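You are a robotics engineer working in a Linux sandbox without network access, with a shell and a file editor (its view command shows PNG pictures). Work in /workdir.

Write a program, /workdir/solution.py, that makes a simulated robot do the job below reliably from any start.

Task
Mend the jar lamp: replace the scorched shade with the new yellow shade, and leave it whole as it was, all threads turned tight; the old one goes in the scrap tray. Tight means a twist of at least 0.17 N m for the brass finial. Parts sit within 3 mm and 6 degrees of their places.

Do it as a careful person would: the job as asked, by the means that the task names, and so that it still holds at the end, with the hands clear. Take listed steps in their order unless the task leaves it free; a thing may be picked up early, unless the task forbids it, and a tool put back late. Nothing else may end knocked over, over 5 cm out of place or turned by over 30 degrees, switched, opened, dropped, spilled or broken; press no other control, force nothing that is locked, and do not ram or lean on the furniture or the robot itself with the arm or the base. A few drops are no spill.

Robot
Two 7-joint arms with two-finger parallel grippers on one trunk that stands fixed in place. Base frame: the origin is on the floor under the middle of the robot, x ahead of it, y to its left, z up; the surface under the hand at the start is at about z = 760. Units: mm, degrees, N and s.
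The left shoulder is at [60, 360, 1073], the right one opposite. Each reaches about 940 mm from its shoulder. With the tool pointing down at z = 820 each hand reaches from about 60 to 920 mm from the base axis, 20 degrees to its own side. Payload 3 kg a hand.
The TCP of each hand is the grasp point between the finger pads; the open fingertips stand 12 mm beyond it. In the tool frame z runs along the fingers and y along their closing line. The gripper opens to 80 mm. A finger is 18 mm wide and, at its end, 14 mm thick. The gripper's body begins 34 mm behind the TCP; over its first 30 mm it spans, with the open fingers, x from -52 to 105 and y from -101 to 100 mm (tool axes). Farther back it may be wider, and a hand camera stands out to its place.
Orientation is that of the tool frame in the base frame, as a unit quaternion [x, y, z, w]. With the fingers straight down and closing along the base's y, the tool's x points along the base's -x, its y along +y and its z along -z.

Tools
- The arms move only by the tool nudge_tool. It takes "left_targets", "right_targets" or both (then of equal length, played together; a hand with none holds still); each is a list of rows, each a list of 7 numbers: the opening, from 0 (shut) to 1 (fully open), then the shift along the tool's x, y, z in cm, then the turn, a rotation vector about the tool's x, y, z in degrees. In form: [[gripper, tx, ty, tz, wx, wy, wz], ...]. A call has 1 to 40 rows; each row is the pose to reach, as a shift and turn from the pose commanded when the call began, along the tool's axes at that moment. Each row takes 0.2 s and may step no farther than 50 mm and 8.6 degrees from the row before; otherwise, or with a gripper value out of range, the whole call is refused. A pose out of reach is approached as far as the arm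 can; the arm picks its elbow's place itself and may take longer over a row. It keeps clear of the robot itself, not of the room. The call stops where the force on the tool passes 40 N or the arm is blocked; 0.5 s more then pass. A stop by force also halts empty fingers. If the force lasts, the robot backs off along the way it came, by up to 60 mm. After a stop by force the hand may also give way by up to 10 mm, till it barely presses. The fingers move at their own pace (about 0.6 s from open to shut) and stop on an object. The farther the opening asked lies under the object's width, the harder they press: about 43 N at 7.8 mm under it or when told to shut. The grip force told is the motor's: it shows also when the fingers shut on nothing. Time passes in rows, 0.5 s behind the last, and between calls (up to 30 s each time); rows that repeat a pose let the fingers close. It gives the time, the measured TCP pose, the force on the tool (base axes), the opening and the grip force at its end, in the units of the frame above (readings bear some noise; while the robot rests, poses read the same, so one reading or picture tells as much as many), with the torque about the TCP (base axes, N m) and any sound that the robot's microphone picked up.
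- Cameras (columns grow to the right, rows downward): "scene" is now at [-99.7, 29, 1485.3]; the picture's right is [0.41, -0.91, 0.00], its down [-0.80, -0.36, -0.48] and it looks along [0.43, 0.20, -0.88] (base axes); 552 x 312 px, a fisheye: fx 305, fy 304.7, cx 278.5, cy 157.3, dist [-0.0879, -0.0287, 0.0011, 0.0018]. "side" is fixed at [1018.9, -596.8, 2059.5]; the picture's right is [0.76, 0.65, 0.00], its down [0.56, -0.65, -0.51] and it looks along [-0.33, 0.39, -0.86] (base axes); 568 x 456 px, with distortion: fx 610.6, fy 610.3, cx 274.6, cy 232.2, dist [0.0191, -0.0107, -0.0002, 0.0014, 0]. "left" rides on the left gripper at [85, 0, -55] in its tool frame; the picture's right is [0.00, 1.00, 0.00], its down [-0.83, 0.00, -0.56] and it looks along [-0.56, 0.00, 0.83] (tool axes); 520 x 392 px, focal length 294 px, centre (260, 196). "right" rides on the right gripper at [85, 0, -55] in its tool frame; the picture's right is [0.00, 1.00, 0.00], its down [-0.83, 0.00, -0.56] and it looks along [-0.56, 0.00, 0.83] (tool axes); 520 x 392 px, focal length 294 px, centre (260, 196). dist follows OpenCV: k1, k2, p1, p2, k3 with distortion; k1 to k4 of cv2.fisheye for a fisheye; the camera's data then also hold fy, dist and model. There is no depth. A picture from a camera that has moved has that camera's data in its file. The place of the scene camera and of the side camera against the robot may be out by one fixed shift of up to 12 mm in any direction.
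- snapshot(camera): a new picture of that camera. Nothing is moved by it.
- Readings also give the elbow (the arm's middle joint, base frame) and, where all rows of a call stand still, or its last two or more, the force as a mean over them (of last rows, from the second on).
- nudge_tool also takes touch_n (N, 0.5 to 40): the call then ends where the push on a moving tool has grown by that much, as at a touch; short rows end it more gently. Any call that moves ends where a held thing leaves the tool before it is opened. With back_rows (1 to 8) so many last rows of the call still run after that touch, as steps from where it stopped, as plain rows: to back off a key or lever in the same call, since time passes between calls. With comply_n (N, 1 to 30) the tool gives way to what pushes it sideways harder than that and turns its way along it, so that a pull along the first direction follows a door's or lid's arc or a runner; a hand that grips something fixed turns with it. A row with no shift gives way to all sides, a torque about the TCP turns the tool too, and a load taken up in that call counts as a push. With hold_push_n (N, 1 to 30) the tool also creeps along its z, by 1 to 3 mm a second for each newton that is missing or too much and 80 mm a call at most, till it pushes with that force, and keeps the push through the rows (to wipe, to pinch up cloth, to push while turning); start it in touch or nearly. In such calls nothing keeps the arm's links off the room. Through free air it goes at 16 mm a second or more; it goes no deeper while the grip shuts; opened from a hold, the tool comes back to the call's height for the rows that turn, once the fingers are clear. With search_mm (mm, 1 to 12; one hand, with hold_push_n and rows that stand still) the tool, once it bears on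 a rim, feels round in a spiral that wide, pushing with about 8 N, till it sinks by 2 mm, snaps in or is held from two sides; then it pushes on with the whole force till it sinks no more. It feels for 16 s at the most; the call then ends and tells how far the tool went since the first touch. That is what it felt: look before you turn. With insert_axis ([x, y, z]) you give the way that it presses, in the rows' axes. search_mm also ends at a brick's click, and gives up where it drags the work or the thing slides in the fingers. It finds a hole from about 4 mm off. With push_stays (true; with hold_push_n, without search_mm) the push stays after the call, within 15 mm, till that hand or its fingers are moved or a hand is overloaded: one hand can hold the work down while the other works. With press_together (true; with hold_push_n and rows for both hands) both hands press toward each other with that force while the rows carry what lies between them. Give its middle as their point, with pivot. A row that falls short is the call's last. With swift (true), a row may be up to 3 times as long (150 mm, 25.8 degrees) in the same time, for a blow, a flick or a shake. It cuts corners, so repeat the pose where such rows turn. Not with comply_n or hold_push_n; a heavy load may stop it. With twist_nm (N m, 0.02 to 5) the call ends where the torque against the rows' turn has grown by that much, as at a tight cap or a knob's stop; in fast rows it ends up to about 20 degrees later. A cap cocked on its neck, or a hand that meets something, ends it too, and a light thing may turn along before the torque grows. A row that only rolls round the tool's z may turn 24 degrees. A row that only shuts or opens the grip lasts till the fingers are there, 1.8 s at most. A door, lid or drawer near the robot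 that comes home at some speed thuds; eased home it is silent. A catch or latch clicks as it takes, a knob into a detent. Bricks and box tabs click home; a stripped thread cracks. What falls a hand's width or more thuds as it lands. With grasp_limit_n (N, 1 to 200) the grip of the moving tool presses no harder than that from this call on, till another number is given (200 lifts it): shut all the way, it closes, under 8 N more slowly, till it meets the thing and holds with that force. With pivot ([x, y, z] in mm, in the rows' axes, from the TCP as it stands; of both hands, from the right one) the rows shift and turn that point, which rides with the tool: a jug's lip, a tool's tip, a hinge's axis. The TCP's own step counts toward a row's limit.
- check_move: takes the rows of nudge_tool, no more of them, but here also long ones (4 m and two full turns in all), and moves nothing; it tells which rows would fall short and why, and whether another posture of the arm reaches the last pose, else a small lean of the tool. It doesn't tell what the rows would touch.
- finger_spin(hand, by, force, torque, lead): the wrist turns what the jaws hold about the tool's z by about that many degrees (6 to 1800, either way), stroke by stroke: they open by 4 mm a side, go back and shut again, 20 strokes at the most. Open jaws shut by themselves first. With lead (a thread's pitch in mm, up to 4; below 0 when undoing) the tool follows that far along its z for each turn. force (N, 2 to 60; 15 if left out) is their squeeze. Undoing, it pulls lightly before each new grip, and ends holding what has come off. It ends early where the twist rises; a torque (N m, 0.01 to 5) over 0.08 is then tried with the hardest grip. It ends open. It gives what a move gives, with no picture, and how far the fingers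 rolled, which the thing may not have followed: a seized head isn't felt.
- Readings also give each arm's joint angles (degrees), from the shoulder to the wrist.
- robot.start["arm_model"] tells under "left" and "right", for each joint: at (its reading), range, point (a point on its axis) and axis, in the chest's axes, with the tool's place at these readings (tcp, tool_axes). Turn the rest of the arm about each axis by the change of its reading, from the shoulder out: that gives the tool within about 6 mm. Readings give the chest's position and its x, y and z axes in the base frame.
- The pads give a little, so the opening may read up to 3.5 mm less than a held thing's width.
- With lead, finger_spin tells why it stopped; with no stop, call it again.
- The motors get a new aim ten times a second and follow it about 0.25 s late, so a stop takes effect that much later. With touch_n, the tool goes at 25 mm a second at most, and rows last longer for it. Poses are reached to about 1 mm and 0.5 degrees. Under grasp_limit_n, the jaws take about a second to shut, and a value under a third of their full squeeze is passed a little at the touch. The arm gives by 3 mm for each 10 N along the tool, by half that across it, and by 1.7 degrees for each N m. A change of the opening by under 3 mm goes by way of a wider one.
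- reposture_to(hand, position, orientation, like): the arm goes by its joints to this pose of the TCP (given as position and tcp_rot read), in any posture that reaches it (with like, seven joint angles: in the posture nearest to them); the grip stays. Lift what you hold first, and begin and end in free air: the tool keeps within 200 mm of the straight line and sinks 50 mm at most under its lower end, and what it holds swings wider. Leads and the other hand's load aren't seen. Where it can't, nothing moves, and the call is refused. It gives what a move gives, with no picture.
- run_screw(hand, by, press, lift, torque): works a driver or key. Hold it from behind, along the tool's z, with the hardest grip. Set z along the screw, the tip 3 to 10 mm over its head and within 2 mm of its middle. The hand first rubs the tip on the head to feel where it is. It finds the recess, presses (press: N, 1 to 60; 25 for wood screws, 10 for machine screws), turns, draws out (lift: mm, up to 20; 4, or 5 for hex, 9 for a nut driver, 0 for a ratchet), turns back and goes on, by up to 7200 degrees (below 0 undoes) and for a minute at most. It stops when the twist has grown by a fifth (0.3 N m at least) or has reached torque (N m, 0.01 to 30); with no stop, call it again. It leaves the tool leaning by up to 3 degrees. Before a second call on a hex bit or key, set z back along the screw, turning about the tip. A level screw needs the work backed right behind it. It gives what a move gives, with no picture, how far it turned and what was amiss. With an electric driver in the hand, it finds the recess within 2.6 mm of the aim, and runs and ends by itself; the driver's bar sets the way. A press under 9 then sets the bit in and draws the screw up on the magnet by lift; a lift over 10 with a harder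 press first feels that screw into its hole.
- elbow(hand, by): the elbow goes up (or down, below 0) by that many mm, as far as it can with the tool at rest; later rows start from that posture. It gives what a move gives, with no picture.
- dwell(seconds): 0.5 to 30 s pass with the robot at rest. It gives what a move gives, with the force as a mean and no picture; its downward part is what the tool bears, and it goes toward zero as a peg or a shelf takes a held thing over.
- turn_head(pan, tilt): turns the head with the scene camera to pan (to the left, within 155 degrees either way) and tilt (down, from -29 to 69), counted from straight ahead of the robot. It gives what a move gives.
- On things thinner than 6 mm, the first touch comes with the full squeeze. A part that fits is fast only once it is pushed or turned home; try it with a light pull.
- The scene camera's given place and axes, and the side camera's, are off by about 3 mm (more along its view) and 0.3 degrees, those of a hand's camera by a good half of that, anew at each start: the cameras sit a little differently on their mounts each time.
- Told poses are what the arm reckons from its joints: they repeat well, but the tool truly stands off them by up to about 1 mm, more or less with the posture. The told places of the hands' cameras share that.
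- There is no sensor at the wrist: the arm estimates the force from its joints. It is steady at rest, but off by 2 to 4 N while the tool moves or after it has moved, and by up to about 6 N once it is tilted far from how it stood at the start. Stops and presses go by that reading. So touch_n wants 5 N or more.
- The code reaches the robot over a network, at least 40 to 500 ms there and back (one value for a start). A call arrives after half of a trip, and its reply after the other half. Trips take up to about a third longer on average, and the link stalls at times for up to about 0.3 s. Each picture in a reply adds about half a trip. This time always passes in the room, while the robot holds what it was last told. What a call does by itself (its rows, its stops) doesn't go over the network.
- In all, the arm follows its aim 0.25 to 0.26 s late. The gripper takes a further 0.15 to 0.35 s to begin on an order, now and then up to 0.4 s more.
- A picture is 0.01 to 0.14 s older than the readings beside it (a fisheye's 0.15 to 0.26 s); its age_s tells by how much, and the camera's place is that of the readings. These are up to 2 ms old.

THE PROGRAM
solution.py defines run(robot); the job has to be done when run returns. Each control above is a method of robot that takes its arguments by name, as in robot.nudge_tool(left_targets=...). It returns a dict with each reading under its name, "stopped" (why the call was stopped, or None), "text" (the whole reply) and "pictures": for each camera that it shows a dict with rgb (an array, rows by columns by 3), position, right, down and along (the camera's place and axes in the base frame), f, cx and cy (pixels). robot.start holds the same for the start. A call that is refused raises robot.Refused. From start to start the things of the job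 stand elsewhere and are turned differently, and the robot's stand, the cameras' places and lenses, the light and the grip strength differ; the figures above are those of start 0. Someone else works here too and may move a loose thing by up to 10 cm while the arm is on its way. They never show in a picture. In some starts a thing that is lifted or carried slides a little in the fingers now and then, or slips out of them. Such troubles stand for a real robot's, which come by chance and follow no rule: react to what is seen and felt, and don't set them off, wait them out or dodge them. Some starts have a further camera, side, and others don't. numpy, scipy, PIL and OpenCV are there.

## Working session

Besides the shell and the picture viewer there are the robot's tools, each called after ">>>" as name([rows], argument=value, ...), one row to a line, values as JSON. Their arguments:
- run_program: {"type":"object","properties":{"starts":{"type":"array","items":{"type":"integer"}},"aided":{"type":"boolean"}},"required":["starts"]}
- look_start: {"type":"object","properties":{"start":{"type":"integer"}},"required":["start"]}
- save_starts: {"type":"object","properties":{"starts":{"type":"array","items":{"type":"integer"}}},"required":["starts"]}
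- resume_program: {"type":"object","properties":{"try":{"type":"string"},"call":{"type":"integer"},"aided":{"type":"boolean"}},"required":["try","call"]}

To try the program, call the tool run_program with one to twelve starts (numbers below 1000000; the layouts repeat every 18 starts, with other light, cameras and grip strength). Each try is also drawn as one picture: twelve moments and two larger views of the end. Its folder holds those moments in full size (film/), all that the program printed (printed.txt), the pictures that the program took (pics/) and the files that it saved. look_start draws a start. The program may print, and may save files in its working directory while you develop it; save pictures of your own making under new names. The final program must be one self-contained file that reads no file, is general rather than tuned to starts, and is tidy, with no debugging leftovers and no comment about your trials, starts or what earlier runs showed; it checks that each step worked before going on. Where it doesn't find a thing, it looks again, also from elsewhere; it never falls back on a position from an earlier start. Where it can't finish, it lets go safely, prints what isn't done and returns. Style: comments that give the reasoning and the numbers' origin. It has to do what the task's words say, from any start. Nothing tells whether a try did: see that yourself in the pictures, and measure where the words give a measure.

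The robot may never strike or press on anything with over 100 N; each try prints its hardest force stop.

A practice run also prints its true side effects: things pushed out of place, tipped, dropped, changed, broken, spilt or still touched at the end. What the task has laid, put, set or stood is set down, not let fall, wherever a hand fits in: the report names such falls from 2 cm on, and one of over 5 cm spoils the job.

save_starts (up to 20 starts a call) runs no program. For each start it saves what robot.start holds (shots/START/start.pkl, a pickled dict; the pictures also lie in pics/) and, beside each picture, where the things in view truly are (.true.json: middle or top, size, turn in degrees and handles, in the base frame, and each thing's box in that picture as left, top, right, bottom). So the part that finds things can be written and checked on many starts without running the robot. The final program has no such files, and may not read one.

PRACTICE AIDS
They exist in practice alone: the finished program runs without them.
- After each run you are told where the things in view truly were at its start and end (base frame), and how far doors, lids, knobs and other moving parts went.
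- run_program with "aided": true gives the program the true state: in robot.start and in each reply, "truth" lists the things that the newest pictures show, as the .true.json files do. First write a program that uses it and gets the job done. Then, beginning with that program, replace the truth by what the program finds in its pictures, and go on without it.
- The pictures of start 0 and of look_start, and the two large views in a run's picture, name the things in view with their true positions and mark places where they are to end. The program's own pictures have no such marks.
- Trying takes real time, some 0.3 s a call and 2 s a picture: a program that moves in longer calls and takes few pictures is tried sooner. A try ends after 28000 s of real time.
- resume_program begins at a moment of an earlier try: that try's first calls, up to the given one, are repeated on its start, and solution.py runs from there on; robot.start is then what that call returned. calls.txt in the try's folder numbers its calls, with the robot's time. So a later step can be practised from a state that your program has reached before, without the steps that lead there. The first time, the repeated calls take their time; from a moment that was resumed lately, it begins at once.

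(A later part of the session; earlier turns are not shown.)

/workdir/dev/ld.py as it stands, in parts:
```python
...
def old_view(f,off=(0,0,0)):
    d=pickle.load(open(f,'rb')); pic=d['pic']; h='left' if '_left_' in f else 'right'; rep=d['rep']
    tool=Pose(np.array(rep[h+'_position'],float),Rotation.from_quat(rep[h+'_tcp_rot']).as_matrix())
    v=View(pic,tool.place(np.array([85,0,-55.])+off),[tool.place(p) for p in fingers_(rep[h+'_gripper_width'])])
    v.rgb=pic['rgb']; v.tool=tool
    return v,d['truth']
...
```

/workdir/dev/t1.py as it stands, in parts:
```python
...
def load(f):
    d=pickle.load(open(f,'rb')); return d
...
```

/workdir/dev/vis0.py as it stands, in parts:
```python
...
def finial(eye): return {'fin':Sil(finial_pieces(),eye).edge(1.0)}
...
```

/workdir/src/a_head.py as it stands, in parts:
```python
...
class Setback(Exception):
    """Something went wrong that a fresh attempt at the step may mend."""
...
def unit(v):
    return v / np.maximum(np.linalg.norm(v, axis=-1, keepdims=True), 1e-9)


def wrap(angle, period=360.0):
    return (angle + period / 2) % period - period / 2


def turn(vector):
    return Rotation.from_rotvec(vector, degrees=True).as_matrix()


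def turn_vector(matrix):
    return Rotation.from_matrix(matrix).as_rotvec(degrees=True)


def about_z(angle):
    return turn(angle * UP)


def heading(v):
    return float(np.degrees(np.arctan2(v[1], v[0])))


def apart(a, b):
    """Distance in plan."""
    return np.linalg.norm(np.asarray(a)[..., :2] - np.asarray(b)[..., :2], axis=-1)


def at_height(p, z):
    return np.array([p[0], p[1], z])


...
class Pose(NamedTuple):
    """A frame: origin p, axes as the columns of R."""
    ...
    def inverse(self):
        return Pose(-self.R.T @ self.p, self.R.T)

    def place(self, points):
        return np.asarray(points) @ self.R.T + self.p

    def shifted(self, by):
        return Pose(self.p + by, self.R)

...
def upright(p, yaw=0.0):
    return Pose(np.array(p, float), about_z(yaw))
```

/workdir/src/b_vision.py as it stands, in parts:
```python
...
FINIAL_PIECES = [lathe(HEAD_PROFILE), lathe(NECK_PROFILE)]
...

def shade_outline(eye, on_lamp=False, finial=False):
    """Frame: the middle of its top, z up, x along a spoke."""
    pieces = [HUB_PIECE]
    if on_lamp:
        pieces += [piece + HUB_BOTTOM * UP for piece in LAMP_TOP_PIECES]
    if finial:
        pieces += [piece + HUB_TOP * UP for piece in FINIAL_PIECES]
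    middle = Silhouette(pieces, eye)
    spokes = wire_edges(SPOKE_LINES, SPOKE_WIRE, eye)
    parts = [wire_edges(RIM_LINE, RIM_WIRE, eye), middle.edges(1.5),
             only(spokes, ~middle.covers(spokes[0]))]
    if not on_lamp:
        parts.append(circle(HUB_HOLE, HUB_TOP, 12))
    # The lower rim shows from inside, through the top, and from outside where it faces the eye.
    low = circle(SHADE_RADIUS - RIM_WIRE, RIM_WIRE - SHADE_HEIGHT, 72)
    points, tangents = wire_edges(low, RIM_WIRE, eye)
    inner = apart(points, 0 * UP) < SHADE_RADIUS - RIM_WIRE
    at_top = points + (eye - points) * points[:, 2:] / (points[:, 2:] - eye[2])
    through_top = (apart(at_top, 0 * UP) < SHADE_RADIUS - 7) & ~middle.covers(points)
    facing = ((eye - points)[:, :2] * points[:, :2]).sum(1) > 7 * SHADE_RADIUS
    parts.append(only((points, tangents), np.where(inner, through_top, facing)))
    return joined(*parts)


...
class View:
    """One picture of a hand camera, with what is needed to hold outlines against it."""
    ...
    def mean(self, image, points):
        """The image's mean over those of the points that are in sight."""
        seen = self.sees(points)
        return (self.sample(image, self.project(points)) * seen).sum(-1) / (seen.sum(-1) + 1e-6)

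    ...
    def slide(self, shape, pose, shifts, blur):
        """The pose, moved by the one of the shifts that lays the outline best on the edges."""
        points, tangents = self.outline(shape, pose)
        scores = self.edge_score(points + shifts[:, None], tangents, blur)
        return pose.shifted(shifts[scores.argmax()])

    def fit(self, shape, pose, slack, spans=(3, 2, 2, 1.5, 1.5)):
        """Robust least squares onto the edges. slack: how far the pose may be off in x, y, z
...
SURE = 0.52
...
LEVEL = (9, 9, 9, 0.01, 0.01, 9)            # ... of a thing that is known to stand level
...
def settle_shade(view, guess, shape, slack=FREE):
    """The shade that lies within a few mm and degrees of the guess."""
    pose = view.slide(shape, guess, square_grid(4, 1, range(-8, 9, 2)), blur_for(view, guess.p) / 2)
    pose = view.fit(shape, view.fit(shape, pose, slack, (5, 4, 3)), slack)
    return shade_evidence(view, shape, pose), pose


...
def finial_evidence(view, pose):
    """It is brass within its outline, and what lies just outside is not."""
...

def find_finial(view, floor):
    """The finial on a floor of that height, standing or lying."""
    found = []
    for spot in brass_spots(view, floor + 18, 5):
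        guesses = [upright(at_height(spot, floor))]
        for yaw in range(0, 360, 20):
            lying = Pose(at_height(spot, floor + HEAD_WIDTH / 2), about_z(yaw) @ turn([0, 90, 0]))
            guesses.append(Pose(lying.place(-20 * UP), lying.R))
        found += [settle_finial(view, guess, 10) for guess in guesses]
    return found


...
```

```bash
cd /workdir && cat > src/c_arm.py <<'E'


# ---- The arms. A hand's frame is the tool's, turned so that z points back from the fingertips
# and x the way its camera looks: with the fingers straight down, its pose is simply upright.

FLIP = np.diag([-1.0, 1.0, -1.0])
CAMERA_MOUNT = np.array([-85.0, 0.0, 55.0])
FULL_OPENING = 80.0
# From the arm model: the wrist's centre lies 207 mm over the TCP and 88 mm nearer the shoulder,
# and gets 719 mm from it at full stretch. The last joint turns 164 degrees either way.
WRIST_UP, WRIST_BACK, STRETCH, WRIST_RANGE = 207.0, 88.0, 717.0, 155.0
TOUCH = 6.0                         # N; the force reading wanders by up to 4 N on the move


def box(xs, ys, zs):
    return np.array(list(product(xs, ys, zs)), float)


def finger_pieces(width):
    """Both fingers as convex pieces: the pad's end, and the wider part behind it."""
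    pieces = []
    for side in (-1, 1):
        def section(half, inner, outer, z):
            return box((-half, half), side * (width / 2 + np.array([inner, outer])), [z])
        pieces += [np.vstack([section(10, 0, 15, -9), section(10, 0, 15, 10)]),
                   np.vstack([section(10, 4, 15, 8), section(12, 14, 30, 36)])]
    return pieces


class Hand:
    def __init__(self, robot, side, readings):
        self.robot, self.side, self.readings = robot, side, readings
        self.outward = 1 if side == 'left' else -1
        self.shoulder = np.array([60.0, 360.0 * self.outward, 1073.0])
        self.opening = FULL_OPENING
        self.mount, self.calibrated = CAMERA_MOUNT, False
        self.load = self.held = None        # the part that it carries, and its pose in the hand

    def read(self, name):
        return self.readings[f'{self.side}_{name}']

    @property
    def pose(self):
        return Pose(np.array(self.read('position'), float),
                    Rotation.from_quat(self.read('tcp_rot')).as_matrix() @ FLIP)

    @property
    def width(self):
        return self.read('gripper_width')

    # -- Reach

    def bearing(self, p):
        return heading(p - self.shoulder)

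    def wrist(self, pose):
        """The last joint's angle from the middle of its range, at that pose."""
        return wrap(pose.yaw - self.bearing(pose.p) + 45 * self.outward)

    def above(self, p, wrist):
        """The upright pose at p with the last joint at that angle."""
        return upright(p, wrist + self.bearing(p) - 45 * self.outward)

    def to_spare(self, pose):
        """How much farther out the hand could be, in that attitude and at that height."""
        back = pose.place(WRIST_UP * UP) - self.shoulder
        return WRIST_BACK + np.sqrt(max(STRETCH ** 2 - back[2] ** 2, 0)) - np.hypot(*back[:2])

    def reaches(self, pose, short=0.0):
        return self.to_spare(pose) >= -short and abs(self.wrist(pose)) <= WRIST_RANGE

    def nearest(self, pose):
        """The pose, drawn toward the shoulder as far as the reach demands."""
        outward = unit(at_height(pose.p - self.shoulder, 0))
        return pose.shifted(min(self.to_spare(pose), 0) * outward)

    # -- Moves. Each gives the reason why the robot stopped it, or None.

    def call(self, control, **arguments):
        try:
            self.readings.update(control(**arguments))
        except self.robot.Refused as refusal:
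            raise Setback(f'a call was refused: {refusal}') from None
        # A spoke keeps the fingers 3 mm apart; on nothing they shut all the way.
        if self.load and self.width < 1.2:
            name, self.load = self.load.name, None
            raise Setback(f'the {name} has left the fingers')
        return self.readings['stopped']

    def nudge(self, steps, **options):
        """steps: (shift, turn vector) pairs in the hand's frame, from where it is now."""
        rows = [[self.opening / FULL_OPENING, *(FLIP @ shift / 10).tolist(),
                 *(FLIP @ rotation).tolist()] for shift, rotation in steps]
        return self.call(self.robot.nudge_tool, **{f'{self.side}_targets': rows}, **options)

    def move(self, goal, pace=40.0, **options):
        """In a straight line, pace mm a row; the wrist turns the way that its range allows."""
        start = self.pose
        sweep = (self.wrist(goal) + self.bearing(goal.p)
                 - self.wrist(start) - self.bearing(start.p))
        lean = turn_vector(start.R.T @ about_z(-sweep) @ goal.R)
        count = 1 + int(max(np.linalg.norm(goal.p - start.p) / pace,
                            (abs(sweep) + np.linalg.norm(lean)) / 7.5))
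        path = [Pose(start.p + s * (goal.p - start.p), about_z(s * sweep) @ start.R @ turn(s * lean))
                for s in np.arange(1, count + 1) / count]
        for first in range(0, count, 22):       # 22 rows stay under half a turn
            steps = [self.pose.inverse() @ pose for pose in path[first:first + 22]]
            stopped = self.nudge([(step.p, turn_vector(step.R)) for step in steps], **options)
            if stopped:
                return stopped
        return None

    def roll(self, angle, pace=23.0, **options):
        """About its own z, pace degrees a row; counter-clockwise seen from above."""
        count = int(np.ceil(abs(angle) / pace))
        return self.nudge([(0 * UP, angle * (i + 1) / count * UP) for i in range(count)], **options)

    def stay(self, rows=1, **options):
        return self.nudge([(0 * UP, 0 * UP)] * rows, **options)

    def rest(self, seconds=0.5):
        self.call(self.robot.dwell, seconds=seconds)

    def set_fingers(self, opening):
        if abs(opening - self.opening) > 1 or self.width < opening - 2:
            self.opening = opening
            self.stay()

    # -- Moves that must go through

    def go(self, goal, pace=40.0):
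        """Through free air."""
        stopped = self.move(self.nearest(goal), pace)
        if stopped:
            raise Setback(f'the {self.side} hand was stopped: {stopped}')

    def go_exactly(self, goal, pace=15.0):
        """A move lands up to 1 mm off; a second one for the rest lands much closer."""
        for _ in range(3):
            self.go(goal, pace)
            self.rest()
            if np.linalg.norm(self.nearest(goal).p - self.pose.p) < 0.35:
                break

    def rise(self, z, pace=25.0):
        if self.pose.p[2] < z - 2:
            self.go(Pose(at_height(self.pose.p, z), self.pose.R), pace)

    def feel_toward(self, goal, pace=5.0):
        """Slowly toward the goal, until something is touched; gives the distance that is left.
        A stop is believed only if a second go gets no farther, as the reading has stray jumps."""
        goal, left = self.nearest(goal), np.inf
        for _ in range(5):
            stopped = self.move(goal, pace, touch_n=TOUCH)
            before, left = left, np.linalg.norm(goal.p - self.pose.p)
            if not stopped or left < 4 or before - left < 4:
                break
        return left

    # -- Its camera

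    def look(self):
        self.rest()         # the arm goes on settling for a moment after a move
        pose = self.pose
        picture = self.robot.snapshot(camera=self.side)['pictures'][self.side]
        return View(picture, pose.place(self.mount),
                    [pose.place(piece) for piece in finger_pieces(self.width)])

    def correct_mount(self, hand_poses, sightings, true_z):
        """The camera sits some mm off its stated place. That error turns with the hand while
        a thing stays put, so sightings of one point from several sides tell the two apart."""
        design = np.vstack([np.c_[np.eye(2), -pose.R[:2, :2]] for pose in hand_poses])
        seen = np.array(sightings)
        solution = np.linalg.lstsq(design, seen[:, :2].ravel(), rcond=None)[0]
        if np.abs(design @ solution - seen[:, :2].ravel()).max() > 1.0:
            raise Setback('the shade did not stay put while the camera was checked on it')
        self.mount = self.mount + [*solution[2:], true_z - seen[:, 2].mean()]
        self.calibrated = True
        return at_height(solution, true_z)
E
python3 - <<'E'
import re
p='/workdir/src/b_vision.py'
s=open(p).read()
s=s.replace('''def shade_outline(eye, on_lamp=False, finial=False):
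    """Frame: the middle of its top, z up, x along a spoke."""''','''def shade_outline(eye, on_lamp=False, gap=None):
    """Frame: the middle of its top, z up, x along a spoke. gap: from the hub up to the finial."""''')
s=s.replace('''    if finial:
        pieces += [piece + HUB_TOP * UP for piece in FINIAL_PIECES]''','''    if gap is not None:
        pieces += [piece + (HUB_TOP + gap) * UP for piece in FINIAL_PIECES]''')
s=s.replace('''def find_finial(view, floor):''','''def finial_gap(view, shade):
    """How high over that shade's hub the finial sits on the stud; None if it isn't there."""
    seated = shade @ upright(HUB_TOP * UP)
    pose = view.slide(finial_outline, seated, np.arange(-1, 14, 0.5)[:, None] * UP, 1.0)
    pose = view.fit(finial_outline, pose, (0.1, 0.1, 9, 0.01, 0.01, 0.01))
    return pose.p[2] - seated.p[2] if finial_evidence(view, pose) > SURE - 0.1 else None


def find_finial(view, floor):''')
open(p,'w').write(s)
E
cat > dev/t7.py <<'E'
from ld import *
for f in sorted(glob.glob('/workdir/runs/015_start*/snap_*_lamp.pkl'))+sorted(glob.glob('/workdir/runs/01[34]_start0/snap*right*.pkl'))+sorted(glob.glob('/workdir/runs/00[2-6]_start0/snap*right*.pkl')):
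    v,T=old_view(f)
    sh=[t for n,t in T.items() if 'shade' in n and 'centre' in t and abs(t['centre'][2]-890)<3]
    if not sh: continue
    t=sh[0]; g=upright(at_height(t['centre'],935),t['yaw']+90)
    fin=T['brass finial']; gap=fin['centre'][2]-944
    on=apart(fin['centre'],t['centre'])<3
    e,p=settle_shade(v,g,partial(shade_outline,on_lamp=True,gap=gap if on and gap<14 else None),LEVEL)
    seated=p@upright(HUB_TOP*UP)
    q=v.slide(finial_outline, seated, np.arange(-1, 14, 0.5)[:, None] * UP, 1.0); q=v.fit(finial_outline,q,(0.1,0.1,9,.01,.01,.01))
    print(f[14:], np.round(v.tool.p), 'ev %.2f'%e, np.round(p.p-g.p,1), 'true gap',gap if on else None,'est %.2f ev %.2f'%(q.p[2]-seated.p[2],finial_evidence(v,q)))
E
cd dev && python3 t7.py | head -70
```

```text
015_start1/snap_004_right_lamp.pkl [639. -60. 991.] ev 0.80 [-0.4  1.7  0.5] true gap 0.0 est 0.93 ev 0.59
015_start1/snap_005_right_lamp.pkl [638. -62. 990.] ev 0.80 [-0.1 -2.   0.4] true gap 0.0 est 0.71 ev 0.74
015_start1/snap_006_right_lamp.pkl [638. -62. 990.] ev 0.81 [2.6 0.3 0.7] true gap 0.0 est 0.18 ev 0.61
015_start10/snap_004_right_lamp.pkl [755.  15. 990.] ev 0.72 [-0.4  1.1  0.5] true gap 0.0 est 0.97 ev 0.61
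015_start10/snap_005_right_lamp.pkl [755.  14. 990.] ev 0.81 [-0.7 -1.4  0.9] true gap 0.0 est 0.10 ev 0.70
015_start10/snap_006_right_lamp.pkl [754.  14. 990.] ev 0.78 [1.6 0.  0.8] true gap 0.0 est -0.11 ev 0.58
015_start12/snap_004_right_lamp.pkl [773. -45. 990.] ev 0.75 [ 1.  -1.9 -2. ] true gap 0.0 est 1.02 ev 0.65
015_start12/snap_005_right_lamp.pkl [773. -45. 990.] ev 0.80 [ 1.5  1.4 -2.1] true gap 0.0 est 0.28 ev 0.69
015_start12/snap_006_right_lamp.pkl [773. -45. 991.] ev 0.80 [-1.7  0.9 -1.9] true gap 0.0 est -0.03 ev 0.60
015_start14/snap_004_right_lamp.pkl [798. -80. 990.] ev 0.78 [-0.1  3.6  1.1] true gap 0.0 est 1.07 ev 0.66
015_start14/snap_005_right_lamp.pkl [798. -79. 990.] ev 0.83 [-2.9 -2.6  1. ] true gap 0.0 est 0.71 ev 0.79
015_start14/snap_006_right_lamp.pkl [798. -79. 990.] ev 0.84 [ 3.7 -1.8  1.6] true gap 0.0 est 0.48 ev 0.71
015_start2/snap_004_left_lamp.pkl [553. 173. 990.] ev 0.78 [-1.5  0.9 -1.1] true gap 0.0 est 0.06 ev 0.64
015_start2/snap_005_left_lamp.pkl [553. 173. 991.] ev 0.77 [ 0.9 -1.3 -0.9] true gap 0.0 est 0.87 ev 0.66
015_start2/snap_006_left_lamp.pkl [553. 173. 990.] ev 0.77 [ 1.3  2.  -0.7] true gap 0.0 est 0.20 ev 0.71
015_start3/snap_004_left_lamp.pkl [506. 131. 989.] ev 0.79 [-0.3 -0.9 -0.9] true gap 0.0 est 0.24 ev 0.67
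015_start3/snap_005_left_lamp.pkl [505. 132. 991.] ev 0.74 [ 1.5 -1.3 -1.1] true gap 0.0 est 0.86 ev 0.65
015_start3/snap_006_left_lamp.pkl [505. 131. 989.] ev 0.74 [ 0.4  0.9 -0.9] true gap 0.0 est 0.27 ev 0.68
015_start4/snap_004_left_lamp.pkl [637. 214. 990.] ev 0.82 [ 0.1 -0.1  0.3] true gap 0.0 est -0.17 ev 0.66
015_start4/snap_005_left_lamp.pkl [636. 213. 989.] ev 0.79 [-1.   0.1 -0.1] true gap 0.0 est 0.83 ev 0.67
015_start4/snap_006_left_lamp.pkl [637. 215. 990.] ev 0.80 [-1.2 -0.2  0.1] true gap 0.0 est 0.18 ev 0.76
015_start8/snap_004_right_lamp.pkl [695. -86. 990.] ev 0.74 [-0.4 -0.8  2.6] true gap 0.0 est 0.90 ev 0.69
015_start8/snap_005_right_lamp.pkl [696. -87. 990.] ev 0.80 [ 0.5 -0.7  2.6] true gap 0.0 est 0.43 ev 0.71
015_start8/snap_006_right_lamp.pkl [696. -86. 990.] ev 0.81 [-0.4 -0.6  2.3] true gap 0.0 est 0.27 ev 0.62
013_start0/snap_000_right_.pkl [603. -42. 953.] ev 0.80 [ 0.2 -0.4  2.8] true gap 0.0 est 0.68 ev 0.66
013_start0/snap_001_right_.pkl [603. -41. 953.] ev 0.81 [ 0.2 -0.3  2.8] true gap 0.0 est 0.75 ev 0.67
013_start0/snap_002_right_.pkl [602. -41. 953.] ev 0.79 [-0.1 -0.6  2.9] true gap 0.0 est 0.76 ev 0.66
013_start0/snap_003_right_.pkl [602. -41. 953.] ev 0.78 [ 0.5 -0.3  2.8] true gap 0.0 est 0.71 ev 0.66
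013_start0/snap_004_right_.pkl [602. -40. 953.] ev 0.77 [-0.3 -0.5  3. ] true gap 0.0 est 0.66 ev 0.67
013_start0/snap_005_right_.pkl [602. -42. 953.] ev 0.76 [-0.3 -0.5  2.8] true gap 0.0 est 0.56 ev 0.64
013_start0/snap_006_right_.pkl [603. -42. 953.] ev 0.77 [ 0.2 -0.2  3. ] true gap 0.0 est 0.62 ev 0.65
013_start0/snap_007_right_.pkl [603. -41. 953.] ev 0.78 [ 0.5 -0.5  3. ] true gap 1.0 est 0.58 ev 0.66
013_start0/snap_008_right_.pkl [603. -41. 953.] ev 0.79 [0.4 0.1 2.9] true gap 1.0 est 0.60 ev 0.65
013_start0/snap_009_right_.pkl [602. -40. 953.] ev 0.80 [ 0.5 -0.2  3.1] true gap 0.0 est 0.55 ev 0.69
013_start0/snap_010_right_.pkl [602. -40. 953.] ev 0.82 [-0.   0.3  2.6] true gap 0.0 est 0.68 ev 0.67
013_start0/snap_011_right_.pkl [602. -42. 953.] ev 0.82 [-0.  -0.4  2.7] true gap 0.0 est 0.61 ev 0.67
013_start0/snap_012_right_.pkl [603. -41. 953.] ev 0.83 [0.1 0.  2.9] true gap 0.0 est 0.57 ev 0.67
013_start0/snap_013_right_.pkl [602. -41. 953.] ev 0.84 [-0.5 -0.7  2.8] true gap 0.0 est 0.65 ev 0.66
013_start0/snap_014_right_.pkl [603. -42. 953.] ev 0.84 [ 0.3 -0.1  2.8] true gap 1.0 est 0.70 ev 0.71
013_start0/snap_015_right_.pkl [602. -40. 954.] ev 0.83 [0.5 0.1 3.3] true gap 1.0 est 0.39 ev 0.67
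013_start0/snap_016_right_.pkl [602. -42. 953.] ev 0.85 [-0.2  0.4  2.7] true gap 0.0 est 0.82 ev 0.63
013_start0/snap_017_right_.pkl [602. -41. 953.] ev 0.83 [-0.3 -0.5  2.6] true gap 0.0 est 0.69 ev 0.60
013_start0/snap_018_right_.pkl [602. -41. 953.] ev 0.84 [0.4 0.1 2.5] true gap 0.0 est 0.71 ev 0.66
013_start0/snap_019_right_.pkl [602. -40. 953.] ev 0.82 [-0.1 -0.4  2.9] true gap 1.0 est 0.86 ev 0.67
013_start0/snap_020_right_.pkl [602. -42. 953.] ev 0.83 [ 0.5 -0.7  3. ] true gap 1.0 est 0.78 ev 0.68
013_start0/snap_021_right_.pkl [601. -41. 953.] ev 0.83 [ 0.1 -0.3  3. ] true gap 0.0 est 0.81 ev 0.72
013_start0/snap_022_right_.pkl [602. -40. 953.] ev 0.82 [-0.  -0.2  3. ] true gap 0.0 est 0.68 ev 0.69
013_start0/snap_023_right_.pkl [603. -41. 954.] ev 0.82 [ 0.1 -0.   3.2] true gap 1.0 est 0.46 ev 0.69
013_start0/snap_024_right_.pkl [602. -41. 953.] ev 0.82 [-0.2  0.5  2.8] true gap 1.0 est 0.84 ev 0.68
013_start0/snap_025_right_.pkl [602. -40. 953.] ev 0.82 [ 0.6 -0.5  2.8] true gap 1.0 est 0.82 ev 0.68
013_start0/snap_026_right_.pkl [602. -41. 954.] ev 0.81 [0.  0.1 3.3] true gap 1.0 est 0.76 ev 0.66
013_start0/snap_027_right_.pkl [603. -42. 954.] ev 0.78 [ 0.2 -0.1  3.5] true gap 1.0 est 0.42 ev 0.70
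013_start0/snap_028_right_.pkl [602. -42. 953.] ev 0.76 [ 0.5 -0.2  2.7] true gap 1.0 est 0.84 ev 0.71
014_start0/snap_000_right_.pkl [602. -41. 953.] ev 0.83 [ 0.2 -0.3  2.8] true gap 0.0 est 0.61 ev 0.73
014_start0/snap_001_right_.pkl [602. -40. 944.] ev 0.66 [-0.6 -0.9  3.1] true gap 0.0 est 0.83 ev 0.58
002_start0/snap_003_right_fin.pkl [ 546.  -40. 1095.] ev 0.73 [ 0.9 -1.1  3.3] true gap 0.0 est -1.36 ev 0.53
002_start0/snap_004_right_fin.pkl [ 596.  -41. 1021.] ev 0.78 [ 0.3 -0.4  2.7] true gap 0.0 est -0.18 ev 0.55
002_start0/snap_005_right_.pkl [601. -41. 994.] ev 0.79 [ 0.7 -0.5  2.6] true gap 0.0 est -0.04 ev 0.58
002_start0/snap_006_right_.pkl [602. -41. 954.] ev 0.74 [ 0.7 -0.3  2.7] true gap 0.0 est 0.35 ev 0.61
002_start0/snap_007_right_fin.pkl [ 633.  -41. 1054.] ev 0.76 [ 1.8 -1.   2.7] true gap 0.0 est -4.47 ev 0.64
002_start0/snap_008_right_fin.pkl [ 522.  -41. 1026.] ev 0.66 [-1.  -0.7  2.6] true gap 0.0 est -0.04 ev 0.55
003_start0/snap_000_right_.pkl [601. -41. 950.] ev 0.71 [0.9 0.  2.5] true gap 0.0 est 0.31 ev 0.67
003_start0/snap_001_right_.pkl [601. -41. 950.] ev 0.70 [ 0.7 -0.   2.5] true gap 0.0 est 0.50 ev 0.59
003_start0/snap_002_right_.pkl [601. -41. 952.] ev 0.76 [-0.6  0.5  2.8] true gap 2.0 est 2.13 ev 0.73
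003_start0/snap_003_right_.pkl [601. -40. 955.] ev 0.75 [-0.7  0.7  3. ] true gap 4.0 est 4.10 ev 0.72
003_start0/snap_004_right_.pkl [601. -40. 958.] ev 0.77 [-0.5  0.6  2.7] true gap 6.0 est 5.99 ev 0.68
003_start0/snap_005_right_.pkl [601. -41. 964.] ev 0.71 [-0.8 -0.   2.8] true gap 11.0 est 11.87 ev 0.63
004_start0/snap_000_right_.pkl [ 601.  -41. 1004.] ev 0.73 [-0.6 -0.4  2.7] true gap 52.0 est 3.33 ev -0.36
004_start0/snap_001_right_.pkl [ 500. -130.  999.] ev 0.66 [-0.3 -0.3  2.9] true gap None est 2.10 ev -0.30
004_start0/snap_002_right_.pkl [ 500. -129.  800.] ev -0.38 [-4. -4. -8.] true gap None est -1.00 ev -0.36
```

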